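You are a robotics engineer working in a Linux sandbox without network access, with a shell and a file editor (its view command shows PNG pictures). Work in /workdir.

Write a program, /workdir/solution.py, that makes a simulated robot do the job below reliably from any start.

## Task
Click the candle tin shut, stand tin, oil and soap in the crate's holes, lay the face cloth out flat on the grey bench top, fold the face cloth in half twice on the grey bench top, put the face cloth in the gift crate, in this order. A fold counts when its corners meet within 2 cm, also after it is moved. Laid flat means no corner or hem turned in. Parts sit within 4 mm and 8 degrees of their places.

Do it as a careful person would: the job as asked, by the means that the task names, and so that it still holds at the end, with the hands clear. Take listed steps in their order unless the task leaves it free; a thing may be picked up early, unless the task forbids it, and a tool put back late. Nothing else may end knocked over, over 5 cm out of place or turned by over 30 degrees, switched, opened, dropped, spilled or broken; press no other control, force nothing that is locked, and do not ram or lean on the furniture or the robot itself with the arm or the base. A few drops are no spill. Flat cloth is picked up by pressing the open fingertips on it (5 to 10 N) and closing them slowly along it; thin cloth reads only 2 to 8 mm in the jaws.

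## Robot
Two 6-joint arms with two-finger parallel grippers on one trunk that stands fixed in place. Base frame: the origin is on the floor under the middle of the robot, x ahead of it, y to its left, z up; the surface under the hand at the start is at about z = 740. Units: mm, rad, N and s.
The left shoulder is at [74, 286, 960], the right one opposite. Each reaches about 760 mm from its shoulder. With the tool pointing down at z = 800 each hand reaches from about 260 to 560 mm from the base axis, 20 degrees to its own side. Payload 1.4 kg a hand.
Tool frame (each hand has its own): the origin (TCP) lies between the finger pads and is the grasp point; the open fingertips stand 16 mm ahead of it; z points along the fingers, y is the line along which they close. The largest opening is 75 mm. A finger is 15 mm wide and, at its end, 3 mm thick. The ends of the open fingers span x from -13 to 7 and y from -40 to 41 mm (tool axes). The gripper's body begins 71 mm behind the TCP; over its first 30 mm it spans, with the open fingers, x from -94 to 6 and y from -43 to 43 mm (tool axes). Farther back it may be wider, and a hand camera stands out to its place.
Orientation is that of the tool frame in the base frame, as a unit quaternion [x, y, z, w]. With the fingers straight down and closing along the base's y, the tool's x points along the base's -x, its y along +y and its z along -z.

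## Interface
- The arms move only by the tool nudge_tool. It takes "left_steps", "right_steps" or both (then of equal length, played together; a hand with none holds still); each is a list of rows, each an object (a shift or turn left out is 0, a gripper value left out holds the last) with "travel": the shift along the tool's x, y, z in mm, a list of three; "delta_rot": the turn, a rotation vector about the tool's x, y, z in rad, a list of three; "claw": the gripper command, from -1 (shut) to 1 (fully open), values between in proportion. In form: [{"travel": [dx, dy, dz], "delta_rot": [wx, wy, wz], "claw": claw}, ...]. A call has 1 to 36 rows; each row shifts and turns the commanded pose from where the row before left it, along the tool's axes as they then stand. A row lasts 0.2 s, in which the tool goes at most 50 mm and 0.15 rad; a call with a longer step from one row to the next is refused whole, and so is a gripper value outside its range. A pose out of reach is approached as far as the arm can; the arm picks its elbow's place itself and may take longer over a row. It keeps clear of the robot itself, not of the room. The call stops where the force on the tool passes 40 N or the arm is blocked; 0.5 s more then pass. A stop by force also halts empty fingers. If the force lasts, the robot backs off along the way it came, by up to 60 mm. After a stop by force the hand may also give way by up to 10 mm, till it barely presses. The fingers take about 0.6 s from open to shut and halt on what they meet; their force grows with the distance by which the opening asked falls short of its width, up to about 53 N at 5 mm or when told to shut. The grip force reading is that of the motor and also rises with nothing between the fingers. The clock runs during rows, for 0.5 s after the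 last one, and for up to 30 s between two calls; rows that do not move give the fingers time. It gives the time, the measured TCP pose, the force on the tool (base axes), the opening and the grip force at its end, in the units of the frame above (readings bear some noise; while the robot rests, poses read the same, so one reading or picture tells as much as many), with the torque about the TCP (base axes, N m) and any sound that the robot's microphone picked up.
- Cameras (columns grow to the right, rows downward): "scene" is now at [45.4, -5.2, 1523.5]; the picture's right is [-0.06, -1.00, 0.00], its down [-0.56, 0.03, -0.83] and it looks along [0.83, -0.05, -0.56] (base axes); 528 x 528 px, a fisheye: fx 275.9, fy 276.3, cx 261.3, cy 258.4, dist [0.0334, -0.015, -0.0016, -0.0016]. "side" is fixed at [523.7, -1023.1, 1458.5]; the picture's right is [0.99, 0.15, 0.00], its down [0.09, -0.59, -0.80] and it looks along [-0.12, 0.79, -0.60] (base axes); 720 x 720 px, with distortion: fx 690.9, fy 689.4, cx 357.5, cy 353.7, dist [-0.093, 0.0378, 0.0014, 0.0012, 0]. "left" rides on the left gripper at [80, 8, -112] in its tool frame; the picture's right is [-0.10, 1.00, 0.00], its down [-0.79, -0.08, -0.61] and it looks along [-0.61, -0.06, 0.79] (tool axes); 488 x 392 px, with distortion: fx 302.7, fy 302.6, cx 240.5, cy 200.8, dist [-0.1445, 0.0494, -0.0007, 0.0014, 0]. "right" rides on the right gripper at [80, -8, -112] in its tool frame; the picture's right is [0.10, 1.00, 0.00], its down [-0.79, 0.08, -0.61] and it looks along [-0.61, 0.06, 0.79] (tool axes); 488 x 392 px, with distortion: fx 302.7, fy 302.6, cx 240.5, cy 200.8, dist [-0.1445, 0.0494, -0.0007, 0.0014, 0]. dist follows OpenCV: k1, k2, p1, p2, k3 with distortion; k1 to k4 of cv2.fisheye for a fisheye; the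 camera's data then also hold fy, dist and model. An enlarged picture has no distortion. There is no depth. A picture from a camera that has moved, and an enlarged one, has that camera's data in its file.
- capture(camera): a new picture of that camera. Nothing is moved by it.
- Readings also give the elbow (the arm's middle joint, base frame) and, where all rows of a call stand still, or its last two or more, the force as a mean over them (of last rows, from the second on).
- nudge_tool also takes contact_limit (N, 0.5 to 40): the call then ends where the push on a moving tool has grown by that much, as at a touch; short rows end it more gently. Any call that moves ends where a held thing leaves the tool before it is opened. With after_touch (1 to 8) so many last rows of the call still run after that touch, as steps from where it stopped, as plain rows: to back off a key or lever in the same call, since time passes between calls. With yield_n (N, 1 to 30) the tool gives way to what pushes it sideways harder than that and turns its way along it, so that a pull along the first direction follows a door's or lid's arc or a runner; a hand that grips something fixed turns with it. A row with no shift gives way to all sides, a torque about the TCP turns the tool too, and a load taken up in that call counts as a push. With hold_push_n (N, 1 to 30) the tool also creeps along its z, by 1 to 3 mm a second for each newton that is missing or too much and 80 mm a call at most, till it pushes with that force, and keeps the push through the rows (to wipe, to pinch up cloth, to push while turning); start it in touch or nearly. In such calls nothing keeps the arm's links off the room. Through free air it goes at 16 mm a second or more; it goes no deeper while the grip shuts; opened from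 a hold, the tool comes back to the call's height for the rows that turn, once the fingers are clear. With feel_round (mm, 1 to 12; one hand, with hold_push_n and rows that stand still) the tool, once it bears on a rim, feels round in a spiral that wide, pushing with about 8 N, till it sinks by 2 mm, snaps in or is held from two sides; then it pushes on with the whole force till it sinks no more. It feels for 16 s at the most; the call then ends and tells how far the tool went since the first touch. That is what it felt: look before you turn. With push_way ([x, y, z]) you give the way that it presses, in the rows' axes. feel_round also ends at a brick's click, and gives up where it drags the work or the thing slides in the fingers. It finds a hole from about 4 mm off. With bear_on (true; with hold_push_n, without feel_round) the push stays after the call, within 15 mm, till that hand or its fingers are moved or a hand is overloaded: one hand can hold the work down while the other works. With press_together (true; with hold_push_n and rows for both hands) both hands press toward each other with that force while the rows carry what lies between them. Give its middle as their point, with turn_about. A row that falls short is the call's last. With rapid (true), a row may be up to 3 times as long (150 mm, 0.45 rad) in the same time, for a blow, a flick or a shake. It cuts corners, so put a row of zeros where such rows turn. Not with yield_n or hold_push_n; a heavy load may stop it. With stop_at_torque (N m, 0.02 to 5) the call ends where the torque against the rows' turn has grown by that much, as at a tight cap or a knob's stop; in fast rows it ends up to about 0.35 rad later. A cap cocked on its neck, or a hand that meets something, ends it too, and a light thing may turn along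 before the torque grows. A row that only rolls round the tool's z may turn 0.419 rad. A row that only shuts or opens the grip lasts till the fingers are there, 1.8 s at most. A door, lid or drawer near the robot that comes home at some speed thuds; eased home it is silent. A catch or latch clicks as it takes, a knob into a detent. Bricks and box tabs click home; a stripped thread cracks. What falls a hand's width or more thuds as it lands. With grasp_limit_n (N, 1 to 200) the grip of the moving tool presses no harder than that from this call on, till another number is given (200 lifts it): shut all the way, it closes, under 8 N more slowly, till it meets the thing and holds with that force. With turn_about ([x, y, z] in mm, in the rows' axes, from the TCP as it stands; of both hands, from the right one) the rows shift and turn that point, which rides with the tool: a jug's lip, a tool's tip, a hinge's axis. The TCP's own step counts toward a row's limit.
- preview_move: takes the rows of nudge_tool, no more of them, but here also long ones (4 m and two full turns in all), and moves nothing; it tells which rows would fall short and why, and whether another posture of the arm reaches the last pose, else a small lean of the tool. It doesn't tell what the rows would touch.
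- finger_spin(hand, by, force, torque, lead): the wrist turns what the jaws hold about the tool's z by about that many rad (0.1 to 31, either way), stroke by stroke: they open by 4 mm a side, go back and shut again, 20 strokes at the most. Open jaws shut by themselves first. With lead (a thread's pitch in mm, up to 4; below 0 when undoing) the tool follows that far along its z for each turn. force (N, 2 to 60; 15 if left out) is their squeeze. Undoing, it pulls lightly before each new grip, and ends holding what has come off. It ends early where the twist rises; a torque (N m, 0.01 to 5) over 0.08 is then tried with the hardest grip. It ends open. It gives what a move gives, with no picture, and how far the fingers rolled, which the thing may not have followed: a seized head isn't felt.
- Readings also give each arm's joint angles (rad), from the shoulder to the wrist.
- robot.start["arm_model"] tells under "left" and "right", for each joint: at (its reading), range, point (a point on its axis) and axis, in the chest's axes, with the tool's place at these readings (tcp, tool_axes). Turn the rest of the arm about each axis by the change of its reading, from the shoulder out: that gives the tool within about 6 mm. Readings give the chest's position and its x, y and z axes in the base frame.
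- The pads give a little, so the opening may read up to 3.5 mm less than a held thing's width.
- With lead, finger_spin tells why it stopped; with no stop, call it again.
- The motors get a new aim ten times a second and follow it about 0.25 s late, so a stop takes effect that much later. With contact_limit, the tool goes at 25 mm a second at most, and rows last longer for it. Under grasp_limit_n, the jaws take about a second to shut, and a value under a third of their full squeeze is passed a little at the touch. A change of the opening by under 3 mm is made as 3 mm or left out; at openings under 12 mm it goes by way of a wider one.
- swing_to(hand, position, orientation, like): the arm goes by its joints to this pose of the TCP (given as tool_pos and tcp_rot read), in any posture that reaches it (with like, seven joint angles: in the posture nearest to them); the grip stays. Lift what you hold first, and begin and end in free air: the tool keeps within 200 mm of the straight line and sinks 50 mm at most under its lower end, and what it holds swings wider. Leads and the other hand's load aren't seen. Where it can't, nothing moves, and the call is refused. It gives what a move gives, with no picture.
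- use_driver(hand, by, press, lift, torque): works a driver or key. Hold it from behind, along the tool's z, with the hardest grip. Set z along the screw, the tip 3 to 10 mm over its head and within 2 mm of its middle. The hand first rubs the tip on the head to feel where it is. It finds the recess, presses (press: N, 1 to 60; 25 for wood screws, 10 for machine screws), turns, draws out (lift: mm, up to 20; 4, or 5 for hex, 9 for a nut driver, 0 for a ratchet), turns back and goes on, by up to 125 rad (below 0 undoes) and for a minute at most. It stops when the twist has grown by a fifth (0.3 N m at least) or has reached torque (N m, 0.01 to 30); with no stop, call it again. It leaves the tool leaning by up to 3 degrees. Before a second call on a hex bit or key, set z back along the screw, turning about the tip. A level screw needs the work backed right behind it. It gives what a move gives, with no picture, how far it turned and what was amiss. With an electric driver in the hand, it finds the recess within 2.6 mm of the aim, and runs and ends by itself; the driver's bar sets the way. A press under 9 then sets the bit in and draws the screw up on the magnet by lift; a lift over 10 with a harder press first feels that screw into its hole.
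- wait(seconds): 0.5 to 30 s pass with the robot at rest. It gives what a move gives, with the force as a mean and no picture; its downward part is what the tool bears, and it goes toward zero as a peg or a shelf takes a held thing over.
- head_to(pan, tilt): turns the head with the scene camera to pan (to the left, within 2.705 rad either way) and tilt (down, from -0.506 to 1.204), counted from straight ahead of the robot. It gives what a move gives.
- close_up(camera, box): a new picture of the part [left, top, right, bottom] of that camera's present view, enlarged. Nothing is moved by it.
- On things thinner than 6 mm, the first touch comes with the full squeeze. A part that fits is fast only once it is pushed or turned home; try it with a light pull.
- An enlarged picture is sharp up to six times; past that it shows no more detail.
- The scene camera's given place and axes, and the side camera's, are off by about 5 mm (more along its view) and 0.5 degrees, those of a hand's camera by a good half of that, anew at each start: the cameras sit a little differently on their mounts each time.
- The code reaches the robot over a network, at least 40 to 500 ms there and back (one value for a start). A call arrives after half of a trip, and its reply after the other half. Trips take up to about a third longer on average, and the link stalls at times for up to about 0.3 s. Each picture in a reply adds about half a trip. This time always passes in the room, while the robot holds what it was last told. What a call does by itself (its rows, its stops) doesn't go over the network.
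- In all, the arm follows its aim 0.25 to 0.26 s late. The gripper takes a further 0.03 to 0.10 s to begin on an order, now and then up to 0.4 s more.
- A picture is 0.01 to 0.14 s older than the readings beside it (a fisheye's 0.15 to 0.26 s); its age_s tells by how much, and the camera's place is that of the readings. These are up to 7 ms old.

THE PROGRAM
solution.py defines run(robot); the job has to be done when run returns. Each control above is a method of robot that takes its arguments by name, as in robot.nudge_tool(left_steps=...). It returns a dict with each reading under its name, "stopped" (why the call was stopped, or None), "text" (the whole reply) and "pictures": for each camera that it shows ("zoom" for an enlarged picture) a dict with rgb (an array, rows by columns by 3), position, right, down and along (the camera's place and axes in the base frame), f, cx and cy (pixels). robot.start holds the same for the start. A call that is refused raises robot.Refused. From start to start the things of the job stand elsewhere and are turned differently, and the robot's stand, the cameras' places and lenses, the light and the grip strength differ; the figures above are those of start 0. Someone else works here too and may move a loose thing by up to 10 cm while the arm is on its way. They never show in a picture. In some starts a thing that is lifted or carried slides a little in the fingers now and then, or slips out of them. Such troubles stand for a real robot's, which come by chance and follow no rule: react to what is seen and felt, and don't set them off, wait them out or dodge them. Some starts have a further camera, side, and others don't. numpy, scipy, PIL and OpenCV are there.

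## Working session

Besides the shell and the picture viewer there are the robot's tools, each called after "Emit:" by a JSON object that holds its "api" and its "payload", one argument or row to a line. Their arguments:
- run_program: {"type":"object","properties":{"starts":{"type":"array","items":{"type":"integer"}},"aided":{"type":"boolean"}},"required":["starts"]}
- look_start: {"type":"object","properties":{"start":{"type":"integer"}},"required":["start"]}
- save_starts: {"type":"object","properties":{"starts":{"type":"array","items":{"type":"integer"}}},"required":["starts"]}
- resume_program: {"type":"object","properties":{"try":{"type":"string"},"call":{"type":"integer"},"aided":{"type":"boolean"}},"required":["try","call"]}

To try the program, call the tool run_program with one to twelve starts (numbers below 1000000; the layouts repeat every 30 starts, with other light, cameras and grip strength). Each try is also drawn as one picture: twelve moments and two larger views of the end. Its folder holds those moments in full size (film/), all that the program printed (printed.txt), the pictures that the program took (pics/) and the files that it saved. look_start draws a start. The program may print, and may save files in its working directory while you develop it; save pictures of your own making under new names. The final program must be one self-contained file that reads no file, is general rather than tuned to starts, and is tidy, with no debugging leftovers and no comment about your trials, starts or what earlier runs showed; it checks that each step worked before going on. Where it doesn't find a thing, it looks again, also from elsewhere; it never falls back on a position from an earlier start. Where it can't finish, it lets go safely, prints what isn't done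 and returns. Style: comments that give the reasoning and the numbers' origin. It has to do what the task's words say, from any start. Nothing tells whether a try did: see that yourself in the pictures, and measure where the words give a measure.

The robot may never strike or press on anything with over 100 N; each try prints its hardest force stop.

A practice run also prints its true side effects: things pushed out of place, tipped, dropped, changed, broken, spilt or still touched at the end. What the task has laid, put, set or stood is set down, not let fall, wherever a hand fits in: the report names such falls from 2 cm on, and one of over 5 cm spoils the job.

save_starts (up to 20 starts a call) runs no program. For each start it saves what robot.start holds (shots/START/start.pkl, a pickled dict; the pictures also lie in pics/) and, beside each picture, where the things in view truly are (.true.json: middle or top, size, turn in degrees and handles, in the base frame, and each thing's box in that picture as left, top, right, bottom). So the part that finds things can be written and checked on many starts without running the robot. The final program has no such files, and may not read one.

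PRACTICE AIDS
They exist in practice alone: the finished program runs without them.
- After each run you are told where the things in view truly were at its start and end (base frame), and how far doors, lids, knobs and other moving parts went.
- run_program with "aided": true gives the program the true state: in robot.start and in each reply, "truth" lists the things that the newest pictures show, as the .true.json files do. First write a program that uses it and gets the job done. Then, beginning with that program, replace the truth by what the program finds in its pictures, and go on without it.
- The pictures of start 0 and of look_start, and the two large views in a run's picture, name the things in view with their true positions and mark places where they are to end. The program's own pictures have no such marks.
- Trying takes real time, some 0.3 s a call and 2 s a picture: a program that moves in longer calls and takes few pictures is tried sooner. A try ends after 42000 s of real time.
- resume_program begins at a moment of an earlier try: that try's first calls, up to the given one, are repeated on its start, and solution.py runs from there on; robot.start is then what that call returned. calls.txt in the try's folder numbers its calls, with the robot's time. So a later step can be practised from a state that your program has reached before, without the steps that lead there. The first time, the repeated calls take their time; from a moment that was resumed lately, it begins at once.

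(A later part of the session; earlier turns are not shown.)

```bash
cd /workdir; cat dev/a1.py; echo ------; cat dev/f5.py; echo ------; cat dev/f4.py; echo -----; cat dev/debug.py; echo -----; cat dev/common.py; echo ----; cat dev/dry.py
```

```text
def spread_of(rig):
    C=true_corners(rig)[:,:2]; return norm(C[:,None]-C).max() if len(C) else 0
_sight=sight_stack
def cycle(rig,n):
    DEBUG['side']=1; dry='dry' in DEBUG
    make_room(rig); o=lay_flat(rig); cp(rig,'flat%d'%n); budget()
    try: corners=fold_once(rig,o)
    finally: trace(rig,'after')
    ia,ib,ic,id_=DEBUG['idx']; log('SEEN1',ints(corners-true_corners(rig)[[ic,ib,ia,id_],:2])); checkpoint(rig,'half%d'%n,idx=DEBUG['idx'],corners=corners,tc=DEBUG['tc'])
    stack=check_fold(rig,fold_again(rig,corners),(0,0,1,1),0); cp(rig,'quarter%d'%n,idx=DEBUG['idx'],stack=tuple(stack))
    for k in range(3):
        if spread_of(rig)>(38,32,24)[k] and not dry: return
        if k: budget()
        look_round(rig,[]); back=(0.,12.)[variant('a1s')%2]; log('VAR3',k,back)
        stack=check_fold(rig,stow(rig,stack,bay_sites(rig),back),(1,1,1,1),0)
        if k and n==0 and wall()>5000: return
def run(robot):
    DEBUG['wall']=7600
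    if STATE: rig=restore(robot); rig.note(rig.robot.wait(seconds=.5))
    else:
        rig=Rig(robot); survey(rig); cp(rig,'cal')
        with rig.attempt(): fill_crate(rig)
        cp(rig,'filled'); log('FILLED',wall())
    try:
        for n in range(4):
            with rig.attempt(): cycle(rig,n)
            DEBUG.pop('frame',0)
            if 'dry' in DEBUG or wall()>6300: break
    except Timeout: log('TIMEOUT')
    if rig.crate_home is not None: restore_crate(rig)
    rig.park(); print('done',rig.time,round(wall()))
------
import sys; sys.path.insert(0,'/workdir/dev')
exec(open('/workdir/dev/f4.py').read())
from util import mont
import re
exec(open('/workdir/dev/z2.py').read().split("from util import mont")[1].split("if 'z2'")[0])
look_round=lambda *a:0; log=lambda *a:0; ims=[]
def heap(rig,l):
    c=l['cloth']; C=np.array(c['own_corners'])[:,:2]; P=np.vstack([C,ring(85,0,c['centre'][:2])[:,:2]])
    o=Outline.__new__(Outline); o.rim=along_loop(cv2.convexHull(P.astype(np.float32))[:,0].astype(float)[::1],2.)[0]; o.centre=o.rim.mean(0); return o.solids()
def clear_cloth(rig): out.append('CLEAR'); rig.cloth=[]
for s in eval(sys.argv[1]):
    rig,l=mock_rig(s,True); t=time.time(); out=[]; ex=[(apply(l[CRATE],CRATE.lines[0]),(200,200,120))]
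    try:
        if len(rig.places)<5: rig,l=mock_rig(s,False)
        else: rigid(rig); out=[o for o in out if 'SLIDE' in o]+['max tilt %d'%max(int(re.search(r' [lr](\d+)/',o)[1]) for o in out if 'SLIDE' not in o)]
        rig.cloth=heap(rig,l); c=room_costs(rig,rig.places[CRATE][None])[0]; out.append('room %.1f'%c)
        make_room(rig); sites,costs=flat_sites(rig); m=apply(sites[0],(135,0,0))[:2]; yaw=wrap(yaw_of(sites[0])+.3,QUARTER)-.3; ex.append((apply(sites[0],HEMS),(0,0,255)))
        out.append('flat %s %.0f %.1f'%(ints(m),np.degrees(yaw),costs[0])); F=standing(m,yaw); cs=apply(F,at_height([(-148,148),(-148,-148),(148,-148),(148,148)],0))[:,:2]
        a,b,c,d=cs; ahead=F[:2,0]; room = min((apply(inv(rig.bench), at_height([a + d, b + c], 0) / 2)[:, 0].min() + BENCH[0] - 30) / (ahead @ rig.bench[:2, 0]), (c + d)[0] / 2 - 75 - 450)
        carry,drag=next(((cy,dr) for dr in list(np.arange(min(room,130),25,-25))+[0] for cy in [plan_first_fold(rig,cs,dr,-8.5)] if cy),(None,0))
        tl=lambda cy:' '.join('%s%.0f/%.0f'%(a.name[0],*np.degrees(tool_angles(h.R))[:2]) for a,h in cy.holds.items())+' %.2f'%cy.cost
        out.append('f1 drag %.0f %s'%(drag,tl(carry))); cs=np.array([c,c,d-9*F[:2,1],d])-(drag+11)*ahead
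        P=apply(F,at_height([(-148,148),(-148,-148),(148,-148),(148,148)],0))[:,:2]; K=[Corner(P[k],unit(P[k-3]-P[k]),unit(P[k-1]-P[k]),QUARTER,2,0) for k in range(4)]; o=type('o',(),dict(area=CLOTH**2))
        out.append('hem '+' '.join('%.1f'%c.cost if c else '-' for k in range(4) for c in [plan_hem_lay(rig,o,K[k],K[k-3],sites,costs)])+' turn '+' '.join('%.1f'%c.cost if c else '-' for k in range(4) for c in [plan_turn_over(rig,K[k],K[k-3],sites,costs)]))
        carry,stack=plan_second_fold(rig,cs); out.append('f2 '+tl(carry)); cloth=rig.cloth; rig.cloth=[]
        carry=plan_stow(rig,stack,bay_sites(rig)); out.append('st '+(tl(carry) if carry else 'NONE')); rig.cloth=cloth
        if carry: ex.append((apply(carry.site,rectangle(75,75,0,(26,-8))),(0,160,0))); ex.append((apply(carry.start,rectangle(75,75,0,(20,-8))),(0,160,0)))
    except Trouble as e: out.append('TROUBLE %s'%e)
    print(s,' | '.join(out),'%.0f s'%(time.time()-t),flush=True); ims.append(draw(rig,ex,str(s)))
mont(ims,'/workdir/dev/m1.png',5,310)
------
exec(open('/workdir/dev/mock.py').read())
import sys
def carry_to(rig,thing,plan,deliver):
    tilt=np.degrees(tool_angles(plan.give[:3,:3])[1]); arm=plan.arm; n=''
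    if deliver is not set_down:
        arm.held,arm.grip,arm.opening=thing,inv(plan.give),2*thing.radius; del rig.places[thing]
        ways=entries(rig,arm,plan.target,10 if thing is LID else 17); n='w%d'%(len(ways) if norm((ways[0][0]-ways[0][1])[:3,3])>1 else 0); arm.held=None; arm.opening=75.
    out.append('%s%s %s%.0f/%.1f %s'%('move '*(deliver is set_down),thing.name,arm.name[0],tilt,plan.cost,n))
    if deliver is put_lid_on: rig.lid_on=rig.tin_shut=True; rig.places[TIN]=rig.places.pop(OPEN_TIN)
    else: rig.places[thing]=plan.target
def slide_crate(rig,goals,costs):
    drag=plan_drag(rig,goals,costs)
    if drag is None: raise NoWay('slide')
    if drag.blocking: return move_thing(rig, drag.blocking[0], rig.places[drag.blocking[0]][:3, 3], swept(drag.path))
    seated=[t for t in (TIN,OIL,SOAP) if is_seated(rig,t)]; c=rig.places[CRATE]; rig.crate_home=c if rig.crate_home is None else rig.crate_home
    out.append('SLIDE %s %s %.0f'%(drag.arm.name[0],ints((drag.path[-1]-c)[:2,3]),np.degrees(wrap(yaw_of(drag.path[-1])-yaw_of(c)))))
    rig.places[CRATE]=drag.path[-1]; rig.places.update({t:seat_of(rig,t) for t in seated})
def rigid(rig):
    for _ in range(12):
        todo=[t for t in (TIN,OIL,SOAP) if not is_seated(rig,t)]
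        if not todo: break
        cover_tin(rig) if not rig.lid_on else stand_in_hole(rig,todo[0])
if sys.argv[0].endswith('f4.py'):
  for s in eval(sys.argv[1]):
    rig,l=mock_rig(s,True); t=time.time(); out=[]
    if len(rig.places)<5: print(s,'missing',[k.name for k in rig.places]); continue
    try: rigid(rig)
    except Trouble as e: out.append('TROUBLE %s'%e)
    print(s,' | '.join(out),'%.0f s'%(time.time()-t),flush=True)
-----

# ---- development only
import os, pickle, time, traceback
np.set_printoptions(precision=1, suppress=True, linewidth=190)
DEBUG = {'n': 0, 'rig': None, 'show': True, 'dir': '.', 'ims': None}
def now():
    return DEBUG['rig'].time if DEBUG['rig'] is not None else 0.0
def log(*a):
    line = '%6.1f ' % now() + ' '.join('%.2f' % x if isinstance(x, (float, np.floating)) else str(x) for x in a)
    if DEBUG['rig'] is None: print(line)
    else: open('log.txt', 'a').write(line + '\n')
def save_image(im, name):
    DEBUG['n'] += 1
    if DEBUG['ims'] is not None: DEBUG['ims'].append(im); return
    os.makedirs(DEBUG['dir'] + '/dbg', exist_ok=True)
    cv2.imwrite('%s/dbg/%03d_%s.jpg' % (DEBUG['dir'], DEBUG['n'], name.replace(' ', '_')), im[..., ::-1], [cv2.IMWRITE_JPEG_QUALITY, 90])
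def show(view, points, name, note=''):
    if not DEBUG['show']: return
    im = view.rgb.astype(np.uint8).copy()
    for p in np.clip(view.pixels(points), -1e4, 1e4).reshape(-1, 2): cv2.circle(im, (int(p[0] * 8), int(p[1] * 8)), 5, (0, 255, 255), -1, cv2.LINE_AA, 3)
    cv2.putText(im, '%s %s t=%.0f' % (name, '%.2f' % note if isinstance(note, (float, np.floating)) else note, now()), (4, 14), 0, 0.45, (255, 255, 0), 1, cv2.LINE_AA)
    save_image(im, name)
def fmt(T):
    return '%s %s' % (T[:3, 3], np.degrees(tool_angles(T[:3, :3])) if T[2, 2] < 0.2 else np.degrees([yaw_of(T), lean_of(T)]))
def true_thing(T, name):
    for t in T or []:
        if t['name'].endswith(name) and 'centre' in t: return t
STATE = None
class Counted:
    def __init__(s, r): s._r = r; s.start = r.start; s.Refused = r.Refused; s.n = STATE['n'] if STATE else 0
    def __getattr__(s, k):
        f = getattr(s._r, k)
        def g(**kw):
            s.n += 1; return f(**kw)
        return g
def all_things(): return {t.name: t for t in (CRATE, LID, OPEN_TIN, TIN, OIL, SOAP)}
def checkpoint(rig, tag, **extra):
    """Call right after a call that gives readings."""
    if not hasattr(rig.robot, 'n'): return
    hp = dict(rig.head_picture); hp['rgb'] = np.zeros((1, 1, 3), np.uint8)
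    S = dict(n=rig.robot.n, arms=[dict(a.__dict__, held=a.held.name if a.held else None, lens=dict(a.lens, rgb=np.zeros((1, 1, 3), np.uint8))) for a in rig.arms], head_error=rig.head_error, bench=rig.bench,
             places={k.name: v for k, v in rig.places.items()}, cloth=rig.cloth, head_picture=hp, extra=extra, time=rig.time,
             more={k: v for k, v in rig.__dict__.items() if k in ('crate_home','tin_shut','lid_on','heard')})
    pickle.dump(S, open('state_%s.pkl' % tag, 'wb')); log('CHECKPOINT', tag, 'call', rig.robot.n)
def restore(robot):
    rig = Rig.__new__(Rig); rig.heard=''; rig.crate_home=None; rig.trouble=None; rig.chance=np.random.default_rng(0); S = STATE; rig.robot = robot; rig.arms = []
    for d in S['arms']:
        a = Arm.__new__(Arm); a.__dict__.update(d); a.lens = d.get('lens'); a.held = all_things().get(d['held']); rig.arms.append(a)
    for a in rig.arms:
        if a.lens: a.lens['rgb'] = np.zeros((392, 488, 3), np.uint8)
    rig.head_error, rig.bench, rig.cloth, rig.head_picture, rig.time = S['head_error'], S['bench'], S['cloth'], S['head_picture'], S['time']
    rig.head_picture['rgb'] = np.zeros((528, 528, 3), np.uint8); rig.__dict__.update(S.get('more', {}))
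    rig.places = {all_things()[k]: v for k, v in S['places'].items()}; rig.truth = None; rig.start = robot.start; DEBUG['rig'] = rig
    rig.__dict__.update(S['extra'].get('attrs', {}))
    return rig
SIDE_CAM = {}
def side_shot(rig, point, half, name='side'):
    if 'pic' not in SIDE_CAM: SIDE_CAM['pic'] = rig.picture('side')
    v = View(SIDE_CAM['pic'], camera_pose(SIDE_CAM['pic']))
    pic = rig.picture('side', v.box(np.asarray(point, float), half)); show(View(pic, camera_pose(pic)), np.zeros((0, 3)), 's_' + name)
def gauge(rig):
    if 'tc' not in DEBUG: DEBUG['tc'] = STATE['extra'].get('tc') if STATE else true_thing(rig.start.get('truth'), 'crate')
    tc = true_thing(rig.truth, 'crate') or DEBUG['tc']
    return rig.places[CRATE] @ inv(standing(tc['centre'], np.radians(tc['yaw']))) if tc else np.eye(4)
def true_corners(rig):
    t = true_thing(rig.truth, 'cloth')
    return apply(gauge(rig), t['own_corners']) if t else np.zeros((0, 3))
def ints(a): return np.round(a).astype(int).tolist()
def save_view(rig, v, name, **kw):
    save_image(v.rgb.astype(np.uint8), name)
    pickle.dump(dict(rgb=v.rgb.astype(np.uint8), focal=v.focal, centre=v.centre, radial=v.radial, tangential=v.tangential, T=v.T, bench=rig.bench, crate=rig.places[CRATE], C=true_corners(rig), arms=[a.T for a in rig.arms], openings=[a.opening for a in rig.arms], **kw), open('dbg/%03d_%s.pkl' % (DEBUG['n'], name), 'wb'))
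def watch(rig, carry, name, F, corners=None):
    log_carry(carry); C = true_corners(rig)
    if not len(C): return
    if corners is not None: DEBUG['idx'] = [int(np.argmin(norm(C[:, :2] - q))) for q in corners]
    ia, ib, ic, id_ = DEBUG['idx']; order = DEBUG['idx'] if name == 'f1' else [ic, ib, ia, id_] if DEBUG['side'] > 0 else [id_, ia, ib, ic]
    DEBUG['frame'] = (F, order, name, sorted(carry.holds, key=lambda a: -a.side), carry); trace(rig, 'before')
def trace(rig, tag):
    if 'frame' not in DEBUG or not len(true_corners(rig)): return
    F, order, name, arms, carry = DEBUG['frame']
    if name == 'st' and tag in ('hung', 'laid', 'after'): F = carry.site
    C = apply(inv(F), true_corners(rig)[order]); P = C[:, :2]
    log('  T', name, tag, [a.opening for a in arms], ints(C), [ints(apply(inv(F), fingertips(a.T))) for a in arms] if tag != 'after' else
        'RES L %s R %s' % (ints(C[0] - C[3]), ints(C[1] - C[2])) if name == 'f1' else 'RES %s SPREAD %.0f' % (ints(P[1:] - P[0]), norm(P[:, None] - P).max()))
    if name + ' ' + tag in DEBUG.get('hand', ()): save_view(rig, rig.hand_view(arms[0]), name + '_hand_' + tag, F=F, order=order)
    if name + ' ' + tag in DEBUG.get('head', ()): save_view(rig, rig.close_view(fingertips(arms[0].T), 150), name + '_head_' + tag, F=F, order=order)
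    if tag == 'after': del DEBUG['frame']
def draw_outline(o, size=390, C=(), note=''):
    half = max(norm(o.rim - o.centre).max() + 15, 130); cell = 2 * half / size
    im, grid = plan_view(o.view, o.view.rgb, o.centre, half, cell, TABLE + 3); im = np.ascontiguousarray(im[::-1, ::-1]).astype(np.uint8)
    P = lambda p: tuple(int(v) for v in (o.centre + half - np.asarray(p)[:2])[::-1] / cell)
    for p in o.rim[::2]: cv2.circle(im, P(p), 0, (0, 255, 255))
    for c in o.corners:
        if c.merit < -1.5: continue
        cv2.line(im, P(c.xy), P(c.xy + 20 * c.first), (0, 255, 0)); cv2.line(im, P(c.xy), P(c.xy + 20 * c.second), (0, 255, 0))
        q = np.clip(P(c.xy - 6 * (c.first + c.second)), (0, 10), size - 30); cv2.putText(im, '%.1f' % c.merit, tuple(map(int, q)), 0, .5, (255, 255, 255), 1, cv2.LINE_AA)
    for p in C: cv2.circle(im, P(p), 3, (0, 0, 255), -1)
    cv2.putText(im, note, (4, size - 6), 0, .55, (255, 255, 0), 1, cv2.LINE_AA)
    return im
def show_cloth(rig, o):
    C = true_corners(rig); t = true_thing(rig.truth, 'cloth') or {}
    log('CLOTH area %.2f' % (o.area / CLOTH ** 2), 'sides', o.sides.round(), 'true', t.get('lies_open'), norm(C - np.roll(C, -1, 0))[:4].round(), t.get('top_z'))
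    save_image(draw_outline(o, 390, C, 't=%.0f a=%.2f' % (now(), o.area / CLOTH ** 2)), 'cloth')
    v = o.view; pickle.dump(dict(rgb=v.rgb.astype(np.uint8), f=v.focal[0], cx=v.centre[0] + .5, cy=v.centre[1] + .5, T=v.T, bench=rig.bench, crate=rig.places[CRATE], C=C, truth=t), open('dbg/%03d_cloth.pkl' % DEBUG['n'], 'wb'))
def variant(tag):
    """A number of its own for each of several tries that run at once."""
    os.makedirs('/workdir/dev/locks', exist_ok=True)
    for k in range(1000):
        try: os.mkdir('/workdir/dev/locks/%s_%d' % (tag, k)); return k
        except FileExistsError: pass
WALL0 = time.time()
def wall(): return time.time() - WALL0
class Timeout(BaseException): pass
def budget():
    if wall() > DEBUG.get('wall', 1e9): raise Timeout()
def log_carry(c):
    log('carry', [(a.name, np.degrees(tool_angles(h.R))[:2].round().tolist()) for a, h in c.holds.items()], fmt(c.start), '->', fmt(c.site), c.cost, 'rows', len(c.frames))
-----
def place_items(rig):
    G=gauge(rig)
    for n,th in (('candle tin',OPEN_TIN),('bottle',OIL),('cube',SOAP),('lid',LID)):
        t=true_thing(rig.start['truth'],n)
        if t: rig.places[th]=G@standing(t['centre'],np.radians(t['yaw']))
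def cp(rig,tag,**kw): rig.park(); rig.note(rig.robot.wait(seconds=.5)); gauge(rig); checkpoint(rig,tag,tc=DEBUG['tc'],**kw)
----
# dry run of solution.py with a kinematic robot: dry.py RUN_DIR CLOTH_PKL_INDEX ; pictures are stubs
import sys,os,glob,pickle,numpy as np
os.makedirs('/tmp/dry',exist_ok=True); os.chdir('/tmp/dry'); open('log.txt','w')
G={'__name__':'x'}; exec(open('/workdir/solution.py').read(),G); globals().update(G)
run_dir='/workdir/runs/'+sys.argv[1]; PS=[pickle.load(open(sorted(glob.glob(run_dir+'/dbg/*cloth.pkl'))[int(k)],'rb')) for k in sys.argv[2].split(',')]; P=PS[0]; DEBUG['dry']=1
S0=pickle.load(open('/workdir/shots/0/start.pkl','rb'))
for a in STATE['arms']: a['lens']=a.get('lens') or S0['pictures'][a['name']]
class Refused(Exception): pass
class Robot:
    Refused=Refused
    def __init__(s):
        s.T={a['name']:a['read'].copy() for a in STATE['arms']}; s.w={n:75. for n in s.T}; s.t=STATE['time']; s.start=s.reply()
    def reply(s):
        r=dict(time_s=s.t,stopped=None,text='',truth=[P['truth']] if P['truth'] else [])
        for n,T in s.T.items(): r.update({n+'_tool_pos':T[:3,3].tolist(),n+'_tcp_rot':Rotation.from_matrix(T[:3,:3]).as_quat().tolist(),n+'_grip_width':s.w[n],n+'_force':[0,0,0],n+'_finger_force':0})
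        return r
    def wait(s,seconds): s.t+=seconds; return s.reply()
    def nudge_tool(s,**kw):
        L=[len(kw[n+'_steps']) for n in s.T if n+'_steps' in kw]; assert len(set(L))==1 and 1<=L[0]<=36,L
        for n in s.T:
            for r in kw.get(n+'_steps',[]):
                d,w=np.array(r.get('travel',(0,0,0)),float),np.array(r.get('delta_rot',(0,0,0)),float)
                assert norm(d)<=50 and norm(w)<=.15,('row',d,w); s.T[n]=s.T[n]@pose(d,rotmat(w))
                if 'claw' in r: assert -1<=r['claw']<=1; s.w[n]=max((r['claw']+1)*37.5,8)
                q=inverse(1 if n=='left' else -1,s.T[n]); sl=np.minimum(q-JOINT_RANGE[:,0],JOINT_RANGE[:,1]-q).min()
                if sl<-.02: print('  out of reach',n,s.T[n][:3,3],round(sl,2))
        s.t+=L[0]*.2+.9; return s.reply()
view=View(dict(rgb=P['rgb'],f=P['f'],cx=P['cx'],cy=P['cy']),P['T'],P['bench'])
G['Rig'].hand_close_view=lambda s,a,p,h:view; G['Rig'].overview=lambda s:view; G['Rig'].close_view=lambda s,p,h:view; G['Rig'].hand_view=lambda s,a,box=None:view; G['side_shot']=lambda *a:0
look0=look_at_cloth
def look(*a,**k):
    global P,view
    P=PS.pop(0) if PS else P; view=View(dict(rgb=P['rgb'],f=P['f'],cx=P['cx'],cy=P['cy']),P['T'],P['bench']); return look0(*a,**k)
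G['look_at_cloth']=look
G['run'](Robot()); print(open('log.txt').read())
```

```bash
cd /workdir; cat src/60_cloth_moves.py src/70_folding.py
```

```text
# ------------------------------------------------------ carrying the cloth
# Most work on the cloth is one kind of move: pinch it, lift it, and draw it down onto a site.
# The pinches ride in a frame whose x points from them to the cloth's body.

# Its place in that frame, at the start and once the cloth hangs, the hand's possible orientations
# in it (each with a cost), and the opening to begin with: 30 mm gathers one layer, 60 mm all.
Pinch = namedtuple("Pinch", "at spread grips opening")
Hold = namedtuple("Hold", "pinch R")
HOVER = 75.0
WALL_ROOM = 33.0                    # at a carry's end, for correcting the aim and letting go
GRIPPED = 1.2                       # empty jaws read under 1 mm, cloth 2 mm or more
QUARTER = np.pi / 2


def closing_along(line, cost=0.0):
    return [(tool(line + QUARTER), cost), (tool(line - QUARTER), cost)]


def tilted_along(line):
    """Grips whose jaws close along a line, at several tilts; the carry keeps the one it begins with."""
    return [(tool(line + way, tilt), 0.4 * abs(tilt)) for way in (QUARTER, -QUARTER) for tilt in (0, 0.25, 0.5, 0.7)]


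def fingertips(T):
    return T[..., :3, 3] + FINGERTIP * T[..., :3, 2]


def reaching(arm, tips, R, free=1.0, swing=0.0, step=0.04):
    """Poses with the fingertips at `tips`, swung outward from the orientation R as the reach needs
    (else by `swing`), and their cost, which is infinite out of reach. Unless `free`, the jaws stay
    level, and the arm keeps 20 mm of its stretch in hand, so that it can push."""
    hinge, jaws = at_height(heading(bearing(tips - arm_base(arm.side)) - np.pi / 2), 0), R[..., 1]
    level = jaws * (jaws * hinge).sum(-1, keepdims=True)
    swings = np.arange(-0.32, 1.3, step)
    R = rotmat(unit(level + np.asarray(free)[..., None] * (hinge - level))[..., None, :] * swings[:, None]) @ R[..., None, :, :]
    T = pose(tips[..., None, :] - FINGERTIP * R[..., 2] + 6 * abs(R[..., 2:, 0]) * UP, R)      # the tip is 12 mm wide
    lowest = apply(T, [(100, 0, -105), (-94, 45, -56), (-94, -45, -56)])[..., 2].min(-1)     # camera and body
    bent = arm.joints(T)[..., 2] > 0.8 - 0.22 * np.asarray(free)[..., None]
    cost = abs(swings - np.asarray(swing)[..., None])
    cost = np.where((arm.slack(T) > 0.1) & bent & (lowest > TABLE + 18), cost, np.inf)
    return np.take_along_axis(T, cost.argmin(-1)[..., None, None, None], -3)[..., 0, :, :], cost.min(-1)


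def stations(frame, rows):
    """Poses in a frame, from rows of x and height, and perhaps yaw and y."""
    x, height, yaw, y = np.array([tuple(row) + (0, 0)[:4 - len(row)] for row in rows], float).T
    return frame[..., None, :, :] @ pose(np.c_[x, y, height], turn(2, yaw))


def course(start, lift, site, lay):
    """Frames in small steps up from the start and down onto the site, and how many lead up to over the site."""
    keys = np.concatenate([stations(start, lift), stations(site, lay)])
    pieces = [between(A, B, int(rows_needed(A, B, 22)) + 1) for A, B in zip(keys, keys[1:])]
    return np.concatenate(pieces), sum(map(len, pieces[:len(lift)]))


def holding(arm, frames, at, R, free=1.0, swing=0.0, step=0.04):
    """The poses and costs of a hand that rides in the frames."""
    tips = (frames @ np.concatenate([at_height(at, 0), np.ones(np.shape(at)[:-1] + (1,))], -1)[..., None])[..., :3, 0]
    swing = swing * np.minimum((tips[..., 2] - TABLE) / 250, 1)
    return reaching(arm, tips, frames[..., :3, :3] @ R, free, swing, step)


def downward(arms):
    """Straight down in the tools' axes, as a way to push. Two hands share one."""
    return unit(-sum(arm.T[2, :3] for arm in arms)).tolist()


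def closing(arms):
    """Gripper commands that shut the fingers slowly, by 5 mm a row."""
    return [claw_for(w) for w in np.r_[np.arange(max(arm.opening for arm in arms) - 5, 8, -5), 0]]


def free_sites(rig, footprint, run, around, clearance=22, but=()):
    """Frames, many with the middle of `footprint` near the point `around`, in which that lies on the
    bench, clear of its edges, of the things and of the robot's shoulder plate, which would hide it.
    `run` are points that the hanging cloth passes."""
    rng, n = np.random.default_rng(2), 24000
    middles = around + rng.normal(0, 1, (n, 2)) * rng.uniform(40, 240, (n, 1))
    sites = standing(middles, rng.uniform(-np.pi, np.pi, n)) @ pose(at_height(-np.mean(footprint, 0), 0))
    sites = sites[np.min([norm(sites[:, :2, 3] - arm_base(side)[:2]) for side in (1, -1)], 0) < 720]
    for points, edge in ((footprint, 14), (run, -25)):
        sites = sites[(BENCH - abs(apply(inv(rig.bench) @ sites, at_height(points, 0))[..., :2])).min((1, 2)) > edge]
    for points, plate in ((footprint, 45), (run, 25)):
        spots = apply(sites, at_height(np.vstack([points, along_loop(np.array(points, float), 30)[0]]), 10))
        sites = sites[((distance(spots + 120 * UP, OWN_BODY) > plate)
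                       & (distance(spots, [rig.wall()]) > 22) & (distance(spots, rig.things(but)) > clearance)).all(-1)]
    return sites[:2500]


class Carry:
    """A planned move of the cloth: which hand holds where, and the poses that it goes through."""

    def __init__(self, rig, holds, start, lift, site, lay, swing=0.0):
        self.rig, self.holds, self.start, self.site = rig, holds, start, site
        self.frames, self.top = course(start, [(0, 8)] + lift, site, lay)
        progress = np.clip(np.arange(len(self.frames)) / self.top, 0, 1)[:, None]
        free = np.maximum.accumulate(np.clip((self.frames[:, 2, 3] - TABLE - 15) / 60, 0, 1))
        self.tracks, self.down, self.feasible = {}, {}, True
        for arm, (pinch, R) in holds.items():
            at = pinch.at + progress ** 3 * np.subtract(pinch.spread, pinch.at)
            self.tracks[arm], cost = holding(arm, self.frames, at, R, free, swing)
            # Hands that lean towards each other come in from their own sides.
            at = pinch.at - np.outer([40, 15, 0], R[:2, 2])
            self.down[arm], reach = holding(arm, stations(start, [(0, HOVER), (0, 35), (0, 0)]), at, R,
                                            np.array([1, 0.3, 0]))
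            self.feasible &= np.isfinite(cost.sum() + reach.sum())

    def clear(self):
        """Whether the arms keep clear of everything but the bench and the crate's floor."""
        rig = self.rig
        solids = [s for s in rig.things() if s[-1] > TABLE + CRATE.FLOOR + 1] + [rig.wall()]
        ways = {arm: np.concatenate([self.down[arm], self.tracks[arm][::2], self.tracks[arm][-1:]]) for arm in self.holds}
        for arm, way in ways.items():
            other = rig.other(arm)
            beside = ways.get(other, np.broadcast_to(other.rest, way.shape))
            if rig.room(arm, way, self.holds[arm].pinch.opening, beside, solids).min() < 7:
                return False
            if gap(arm.body(way[-1]), [rig.wall()]) < WALL_ROOM:
                return False
        return True

    def gather(self, arms, settle, push):
        """Presses the open fingertips on the cloth and closes them along it, as the task says."""
        for _ in range(4):          # cloth that slips under a fingertip may end the call early
            reply = self.rig.still(arms, [None] * settle + closing(arms), push_way=downward(arms), hold_push_n=push)
            if reply["stopped"]: log("   gather stop:", reply["stopped"][:100], [fmt(a.T) for a in arms])  #D
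            if max(norm(fingertips(arm.T) - fingertips(self.down[arm][2])) for arm in arms) > 32:
                raise Trouble("the fingertips slid off their spot on the cloth")
            if not reply["stopped"]:
                return
            settle = 0

    def pinch(self):
        """Hands that push the same way pinch together. A miss is tried again, a little wider and firmer."""
        rig, arms = self.rig, list(self.holds)
        for attempt in range(3):
            opening = min(self.holds[arms[0]].pinch.opening + 5 * attempt, WIDE_OPEN)
            rig.move({arm: [self.down[arm][1], shifted(self.down[arm][2], UP * (5 + opening / 7))] for arm in arms},
                     16, opening)
            trace(rig, "down")  #D
            settle, push = (5, 8) if opening < 50 else (8, 9)
            alike = norm(arms[0].T[2, :3] - arms[-1].T[2, :3]) < 0.35
            for group in [arms] if alike else [[arm] for arm in arms]:
                self.gather(group, settle, push + attempt)
            for arm in arms:  #D
                log("pinch", attempt, opening, arm.name, fmt(arm.T), "off", fingertips(arm.T) - fingertips(self.down[arm][2]), "w", arm.opening, arm.force)  #D
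            arms = [arm for arm in arms if arm.opening < GRIPPED]
            if not arms:
                return
            rig.move({arm: shifted(arm.T, UP * 15) for arm in arms}, 10)
        raise Trouble("the cloth could not be pinched")

    def follow(self, first, last):
        """Goes along a part of the tracks; after a stop, on from the nearest pose. Cloth that one
        hand loses early is put back, so that it keeps its shape."""
        for _ in range(4):
            stopped = self.rig.move({arm: track[first:last] for arm, track in self.tracks.items()}, 30)
            first += np.argmin(sum(norm(track[first:last, :3, 3] - arm.T[:3, 3]) for arm, track in self.tracks.items()))
            lost = [arm.opening < GRIPPED for arm in self.holds]
            if any(lost) and first < self.top:
                self.rig.move({arm: track[first::-1] for arm, track in self.tracks.items()}, 30)
            if all(lost) or any(lost) and first < self.top:
                raise Trouble("the cloth slipped out")
            if not stopped:
                return
        raise Trouble("the cloth could not be carried on")

    def let_go(self, drift=(0, 0, 0), opening=36.0):
        """Opens the fingers while they drift on, apart and up, which draws out what the pinches had gathered."""
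        rig, tracks = self.rig, {}
        for arm in self.holds:
            outward = unit(arm.T[:3, 3] - rig.other(arm).T[:3, 3]) * (1, 1, 0) * (len(self.holds) - 1)
            by = np.array(drift) @ [self.site[:3, 0], outward, UP] + UP * abs(arm.T[2, 1]) * opening / 2
            keys = [arm.T]
            for tips in fingertips(arm.T) + np.array([by, by + 20 * UP, by + HOVER * UP + 20 * outward]):
                T, cost = reaching(arm, tips, keys[-1][:3, :3])
                T = shifted(T, tips - fingertips(T))
                keys.append(T if cost < 0.35 and gap(arm.body(T), [rig.wall(), *KEEP_OUT[:1]]) > 5 else keys[-1])
            tracks[arm] = np.concatenate([between(A, B, n) for A, B, n in zip(keys, keys[1:], (6, 3, 4))])
        rig.play(tracks, [claw_for(w) for w in np.linspace(max(arm.opening for arm in tracks) + 5, opening, 5)])

    def press_open(self):
        """Opens the fingers wide while they press lightly, which flattens a thick ridge."""
        rig, (arm,) = self.rig, self.holds
        claws = [claw_for(w) for w in np.arange(arm.opening + 5, WIDE_OPEN + 4, 4)]
        rig.still([arm], [None] * 4 + claws + [None] * 2, hold_push_n=3.0, push_way=downward([arm]))
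        trace(rig, "opened")  #D
        rig.move({arm: [shifted(arm.T, 30 * UP), backed(arm.T, 20, 60)]}, 25, WIDE_OPEN)

    def run(self, aim=None):
        """Does all but let go. `aim` is asked over the site by how much each hand's way down has to be shifted."""
        self.rig.travel({arm: self.down[arm][0] if arm in self.holds else arm.rest for arm in self.rig.arms},
                        max(hold.pinch.opening for hold in self.holds.values()))
        try:
            self.pinch()
            trace(self.rig, "pinched")  #D
            self.follow(0, 5)       # a poor pinch fails on the first centimetres
            if aim:
                self.follow(5, self.top)
                trace(self.rig, "hung")  #D
                ramp = np.clip((np.arange(len(self.frames)) + 1 - self.top) / 3, 0, 1)[:, None]
                self.tracks = {arm: shifted(self.tracks[arm], ramp * at_height(by, 0)) for arm, by in aim().items()}
            self.follow(self.top if aim else 5, None)
            trace(self.rig, "laid")  #D
        except Trouble:
            self.let_go()
            raise
        return self


def plan_carry(rig, start, pinches, lift, sites, costs, lay, swing=0.0):
    """The cheapest clear Carry, or None. `lift` is its way up from the frame `start`, `lay` its way
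    down onto one of the sites, each of which has a cost of its own."""
    near, far = stations(start, [(0, 0), lift[-1]]), stations(sites, [lay[0], lay[-1]])
    plans = []
    for arms in permutations(rig.arms, len(pinches)):
        choices = []
        for arm, pinch in zip(arms, pinches):
            options = []
            for R, penalty in pinch.grips:
                first = holding(arm, near, pinch.at, R, np.array([0, 1]), swing)[1]
                if np.isfinite(first.sum()):
                    last = holding(arm, far, pinch.spread, R, 1.0, swing, 0.16)[1]
                    options.append((Hold(pinch, R), penalty + first[0] + last @ (0.3, 1)))
            choices.append(options)
        for chosen in product(*choices):
            total = costs + sum(cost for _, cost in chosen)
            if len(arms) == 2:      # the left hand stays on the left, or nearly
                left = np.sign(arms[0].side * pinches[0].at[1])
                across = np.minimum(left * sites[:, 1, 1], left * start[1, 1])
                total = total + np.where(across < -0.35, np.inf, np.maximum(-across, 0))
            best = np.argsort(total)[:np.isfinite(total).sum()]
            plans += [(total[i], dict(zip(arms, [hold for hold, _ in chosen])), sites[i])
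                      for i in best[[k * k for k in range(10) if k * k < len(best)]]]
    for total, holds, site in sorted(plans, key=lambda plan: plan[0])[:60]:
        carry = Carry(rig, holds, start, lift, site, lay, swing)
        if carry.feasible and carry.clear():
            carry.cost = total
            return carry


def cheapest(plans):
    return min(filter(None, plans), key=lambda carry: carry.cost, default=None)


def stroke(rig, spot, by, level, push=2.5):
    """Slides the top layer, which lies `level` above the bench, with the tips of the shut fingers."""
    tips = at_height([spot, spot, spot + by, spot + by], TABLE + level + np.array([55, 3, 3, 55]))
    plans = []
    for arm, swerve in product(rig.arms, np.arange(-1.6, 1.7, 0.4)):
        way, cost = reaching(arm, tips, tool(bearing(tips[0] - arm_base(arm.side)) + swerve))
        if np.isfinite(cost.sum()) and rig.room(arm, way, 0.0, rig.other(arm).rest, rig.things() + [rig.wall()]).min() > 4:
            plans.append((cost[1] + 0.1 * abs(swerve) + norm(arm.T[:3, 3] - tips[0]) / 3000, arm, way))
    if not plans:
        raise Trouble("no hand can stroke the cloth there")
    _, arm, way = min(plans, key=lambda plan: plan[0])
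    rig.travel({arm: way[0]}, 0.0)
    rig.move({arm: way[1]}, 16)
    end = shifted(arm.T, at_height(by, 0))
    track = np.concatenate([[arm.T] * 4, between(arm.T, end, int(norm(by) / 4) + 2), [end]])
    rig.play({arm: track}, hold_push_n=push, push_way=downward([arm]))
    log("stroke", arm.name, "by", by, "went", fingertips(arm.T) - tips[1], arm.force)  #D
    rig.move({arm: [shifted(arm.T, UP * 15), way[3]]}, 15)


# -------------------------------------------------------- folding the cloth
MEET = 20.0                         # how near the corners have to be, from the task

# The cloth folded twice: its corners from the bottom layer up, how far each may be off, the two
# directions that point out of it there (away from the second fold and from the first), and what it lies on.
Stack = namedtuple("Stack", "corners doubt axes floor")
SETTLING = np.array([(-2, -7), (0, -7), (5, -7), (0, 0)])      # how hanging from a pinch shifts its corners


def edge_frame(left, right):
    return standing((left + right) / 2, bearing(left - right) - QUARTER)


def near_first(rig, outline):
    """The four corners, anticlockwise from the left end of the hem that is the easiest to fold over."""
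    orders = [np.roll(outline.rim[outline.quad], -k, 0) for k in range(4)]
    yaws = np.array([yaw_of(edge_frame(a, b)) for a, b, _, _ in orders])
    return orders[np.argmin(np.minimum(folding_costs(rig, standing(outline.centre, yaws)), 9) + 0.1 * abs(yaws))]


def plan_first_fold(rig, corners, drag, aside):
    """Draws the cloth so far towards the robot, then lifts its near hem over to the far one, in an
    arc so low that it drags no more. Held 60 mm high, the hem reaches 22 mm less far."""
    a, b, c, d = corners
    half = norm(a - b) / 2 - 16
    pinches = [Pinch((0, y * half), (0, y * (half - 4)), tilted_along(0), 36.0) for y in (1, -1)]
    lift = [(0, 30), (min(22 - drag, 0), 60)] if drag else [(22, 30)]
    lift += [(62 - drag, 75), (110 - drag, 90)]
    return plan_carry(rig, edge_frame(a, b) @ pose([INSET, 0, 0]), pinches, lift,
                      (edge_frame(d, c) @ pose([-60 - drag, aside, 0]))[None], np.zeros(1), [(-62, 74), (-22, 43), (0, 18)])


def fold_once(rig, outline, aside=-7.5):
    """Both hands carry the near hem over to the far one. The pinch drags the cloth by a varying
    amount, so each hand looks at its far corner just before the layers touch; after that they
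    cling together. Gives the four corners: right below, right above, left above, left below."""
    a, b, c, d = corners = near_first(rig, outline)
    axes = ahead, left = edge_frame(d, c)[:2, :2].T
    # The second fold needs the strip's middle within about 450 mm, and all of it on the bench.
    room = min((apply(inv(rig.bench), at_height([a + d, b + c], 0) / 2)[:, 0].min() + BENCH[0] - 30)
               / (ahead @ rig.bench[:2, 0]), (c + d)[0] / 2 - 75 - 450)
    drags = [drag for drag in np.arange(min(room, 130), 25, -25)] + [0]
    carry, drag = next(((carry, drag) for drag in drags for carry in [plan_first_fold(rig, corners, drag, aside)] if carry),
                       (None, 0))
    if carry is None:
        raise Trouble("the hands cannot fold the cloth where it lies")
    log("drag", drag)  #D
    below = {arm: corner - (11 + drag) * ahead for arm, corner in zip(rig.arms, (d, c))}

    def aim():
        misses = []
        for arm in rig.arms:
            view = rig.hand_view(arm)
            below[arm] = lying_corner(view, below[arm], ahead, arm.side * left)
            save_view(rig, view, "f1_hand", corner=below[arm], u=ahead, w=arm.side * left)  #D
            # The unrolled corner comes to lie about 40 mm ahead of the fingertips.
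            misses.append(axes @ (below[arm] - fingertips(carry.tracks[arm][-1])[:2]) - (39.5 + 1.5 * arm.side, -aside))
        misses = np.array(misses)
        misses[:, 1] = misses[:, 1].mean()      # the hem does not stretch
        log("aim", misses.ravel())  #D
        return dict(zip(rig.arms, misses @ axes))

    watch(rig, carry, "f1", edge_frame(d, c) @ pose([-drag, 0, 0]), (a, b, c, d))  #D
    carry.run(aim).let_go(UNROLL)
    pairs = []
    for arm, view in zip(rig.arms, look_down(rig, {arm: at_height(xy, TABLE + 12) for arm, xy in below.items()})):
        out = np.array([ahead, arm.side * left])
        envelope = lying_corner(view, below[arm], *out, 14)
        above = top_corner(view, envelope, *out, 14)
        # Where the lower layer does not stick out, it lies where it was seen before.
        hidden = out @ (envelope - above) < 3
        pairs.append([above, envelope + (hidden * np.minimum(out @ (below[arm] - envelope), 0)) @ out])
        save_view(rig, view, "f1_down", corner=below[arm], u=out[0], w=out[1], found=pairs[-1], envelope=envelope)  #D
    log("pairs", ints(np.diff(pairs, axis=1)[:, 0] @ axes.T))  #D
    if norm(np.diff(pairs, axis=1)).max() > MEET + 1:
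        raise Trouble("the corners of the first fold do not meet")
    return np.array(pairs[1][::-1] + pairs[0])


def plan_second_fold(rig, corners, inside=68.0):
    """Plans to carry the strip's left end over to the right one, and gives the Stack to be expected."""
    taken = corners[2:].mean(0)
    yaw = bearing(corners[:2].mean(0) - taken)
    axes = turn(2, yaw)[:2, :2].T
    inset = 18 + ((corners[2:] - taken) @ axes[0]).min()
    # The strip is dragged a little, and its unrolled end comes to lie 27 mm farther from the
    # fingertips than it was. It is aimed 4 mm aside, since the top layer creeps out when it is stowed.
    still = corners[:2] - 9.5 * axes[0]
    start = standing(taken, yaw) @ pose([inset, -inside, 0])
    site = standing(still.mean(0), yaw) @ pose([-27 - inset, -4 - inside, 0])
    span = norm((site - start)[:2, 3])
    carry = plan_carry(rig, start, [Pinch((0, 0), (0, 0), tilted_along(0), 48.0)],
                       [(0.1 * span, 30), (0.28 * span, 0.29 * span), (0.5 * span, 0.4 * span)], site[None], np.zeros(1),
                       [(-0.28 * span, 0.29 * span + 15), (-0.1 * span, 55), (0, 30)])
    if carry is None:
        raise NoWay("no hand can fold the cloth again where it lies")
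    # The inner layer has the shorter way round the fold, and comes out 21 mm longer.
    inner = (axes @ (corners[2] - corners[3]) * (-1, 1) + (21, 0)) @ axes
    return carry, Stack(np.vstack([still, still.mean(0) + inner / 2, still.mean(0) - inner / 2]), (4, 4, 4, 2), axes, TABLE)


def fold_again(rig, corners):
    carry, stack = plan_second_fold(rig, corners)
    watch(rig, carry, "f2", standing(corners[0], yaw_of(carry.start)))  #D
    carry.run().let_go((12, 0, 4), 44.0)
    return stack


def sight_stack(rig, stack):
    """Where the folded cloth's top corner is, and the corner of all its layers together."""
    outline, out = look_at_cloth(rig, 4, stack.floor), stack.axes.sum(0)
    extent = np.ptp(outline.rim @ stack.axes.T, axis=0)
    log("extent", extent, outline.area / CLOTH ** 2)  #D
    trace(rig, "after")  #D
    if abs(extent - CLOTH / 2).max() > 45:
        raise Trouble("the cloth does not lie folded in four")
    within_crate = abs(apply(inv(rig.places[CRATE]), at_height(outline.rim, 0))[:, :2]) < (CRATE.X, CRATE.Y)
    if stack.floor > TABLE + 1 and not within_crate.all():
        raise Trouble("the cloth does not lie within the crate")
    guess, height = outline.rim[np.argmax(outline.rim @ out)], stack.floor - TABLE + 3.5 * LAYER
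    point = at_height(guess - 8 * out, stack.floor + 15)
    # The right hand has measured the lower corners, so it sees best how the upper ones lie to them.
    arm = min(rig.arms, key=lambda arm: overhead(rig, arm, point, rig.other(arm).rest)[1] + 15 * arm.side)
    view, = look_down(rig, {arm: point})
    rim = Outline(view, 4, stack.floor).rim
    envelope = lying_corner(view, rim[np.argmax(rim @ out - 0.5 * np.maximum(norm(rim - guess) - 30, 0))], *stack.axes, height)
    top = top_corner(view, envelope, *stack.axes, height)
    save_view(rig, view, "q_down", envelope=envelope, top=top, u=stack.axes[0], w=stack.axes[1], stack=tuple(stack), idx=DEBUG.get("idx"), arm=arm.name, extent=extent, guess=guess)  #D
    return top, envelope


def judge(stack, envelope):
    """Of the ways in which the corners may lie, those that fill the envelope: gives the Stack that
    they make on average, and the share of them in which all four corners meet."""
    doubt = np.array(stack.doubt)[:, None]
    ways = stack.corners @ stack.axes.T + doubt * np.random.default_rng(6).normal(size=(40000, 4, 2))
    misfit = norm(ways.max(1) - stack.axes @ envelope + 2) / 2.5
    weights = np.exp(-misfit ** 2 / 2) + 1e-9
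    meet = norm(ways[:, :, None] - ways[:, None]).max((1, 2)) < MEET
    corners = np.average(ways, 0, weights) @ stack.axes
    return stack._replace(corners=corners), weights @ meet / (weights.sum() + 2)


def check_fold(rig, stack, moved, wanted):
    """Looks at the folded cloth, whose `moved` layers go by where its top one is seen. Gives it as
    seen, if the chance that its corners meet is as high as wanted."""
    top, envelope = sight_stack(rig, stack)
    stack, chance = judge(stack._replace(corners=stack.corners + np.outer(moved, top - stack.corners[3])), envelope)
    log("CHANCE", chance, ints((stack.corners - top) @ stack.axes.T), "env", ints(stack.axes @ (envelope - top)))  #D
    if chance < wanted:
        raise Trouble("the folded cloth's corners do not meet")
    return stack


def plan_stow(rig, stack):
    """One wide pinch takes all four layers, in a ridge along the second fold, and their open end
    hangs down by 73 mm. Lowered like that, its bottom layer would be tucked under. So it is let
    down outside the crate and drawn in over the wall, which turns it outward."""
    start = standing(stack.corners.mean(0) - (95, 66) @ stack.axes, bearing(stack.axes[0]), stack.floor + 12)
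    sites = rig.places[CRATE] @ pose(BAY, turn(2, np.arange(1, 4) * QUARTER)) @ pose([-20, 0, 0])
    lay = [(x, height, 0, x / 13) for x, height in
           [(132, 180)] * 3 + [(132, 102), (108, 80), (60, 58), (42, 46), (25, 35), (12, 27), (0, 22)]]
    return plan_carry(rig, start, [Pinch((0, 0), (0, 0), tilted_along(0), WIDE_OPEN)], [(0, 40), (10, 175)],
                      sites, 0.05 * abs(wrap(yaw_of(sites) - yaw_of(start))), lay)


def stow(rig, stack):
    """Puts the folded cloth in the crate's bay, and gives the Stack to be expected there."""
    carry = plan_stow(rig, stack)
    if carry is None:
        raise NoWay("no hand can carry the folded cloth to the crate")
    watch(rig, carry, "st", carry.start)  #D
    carry.run().press_open()
    moved = carry.site @ inv(carry.start)
    corners = apply(moved, at_height(stack.corners + SETTLING @ stack.axes, 0))[:, :2]
    return Stack(corners, (5, 5, 5, 2), stack.axes @ moved[:2, :2].T, carry.site[2, 3])
```

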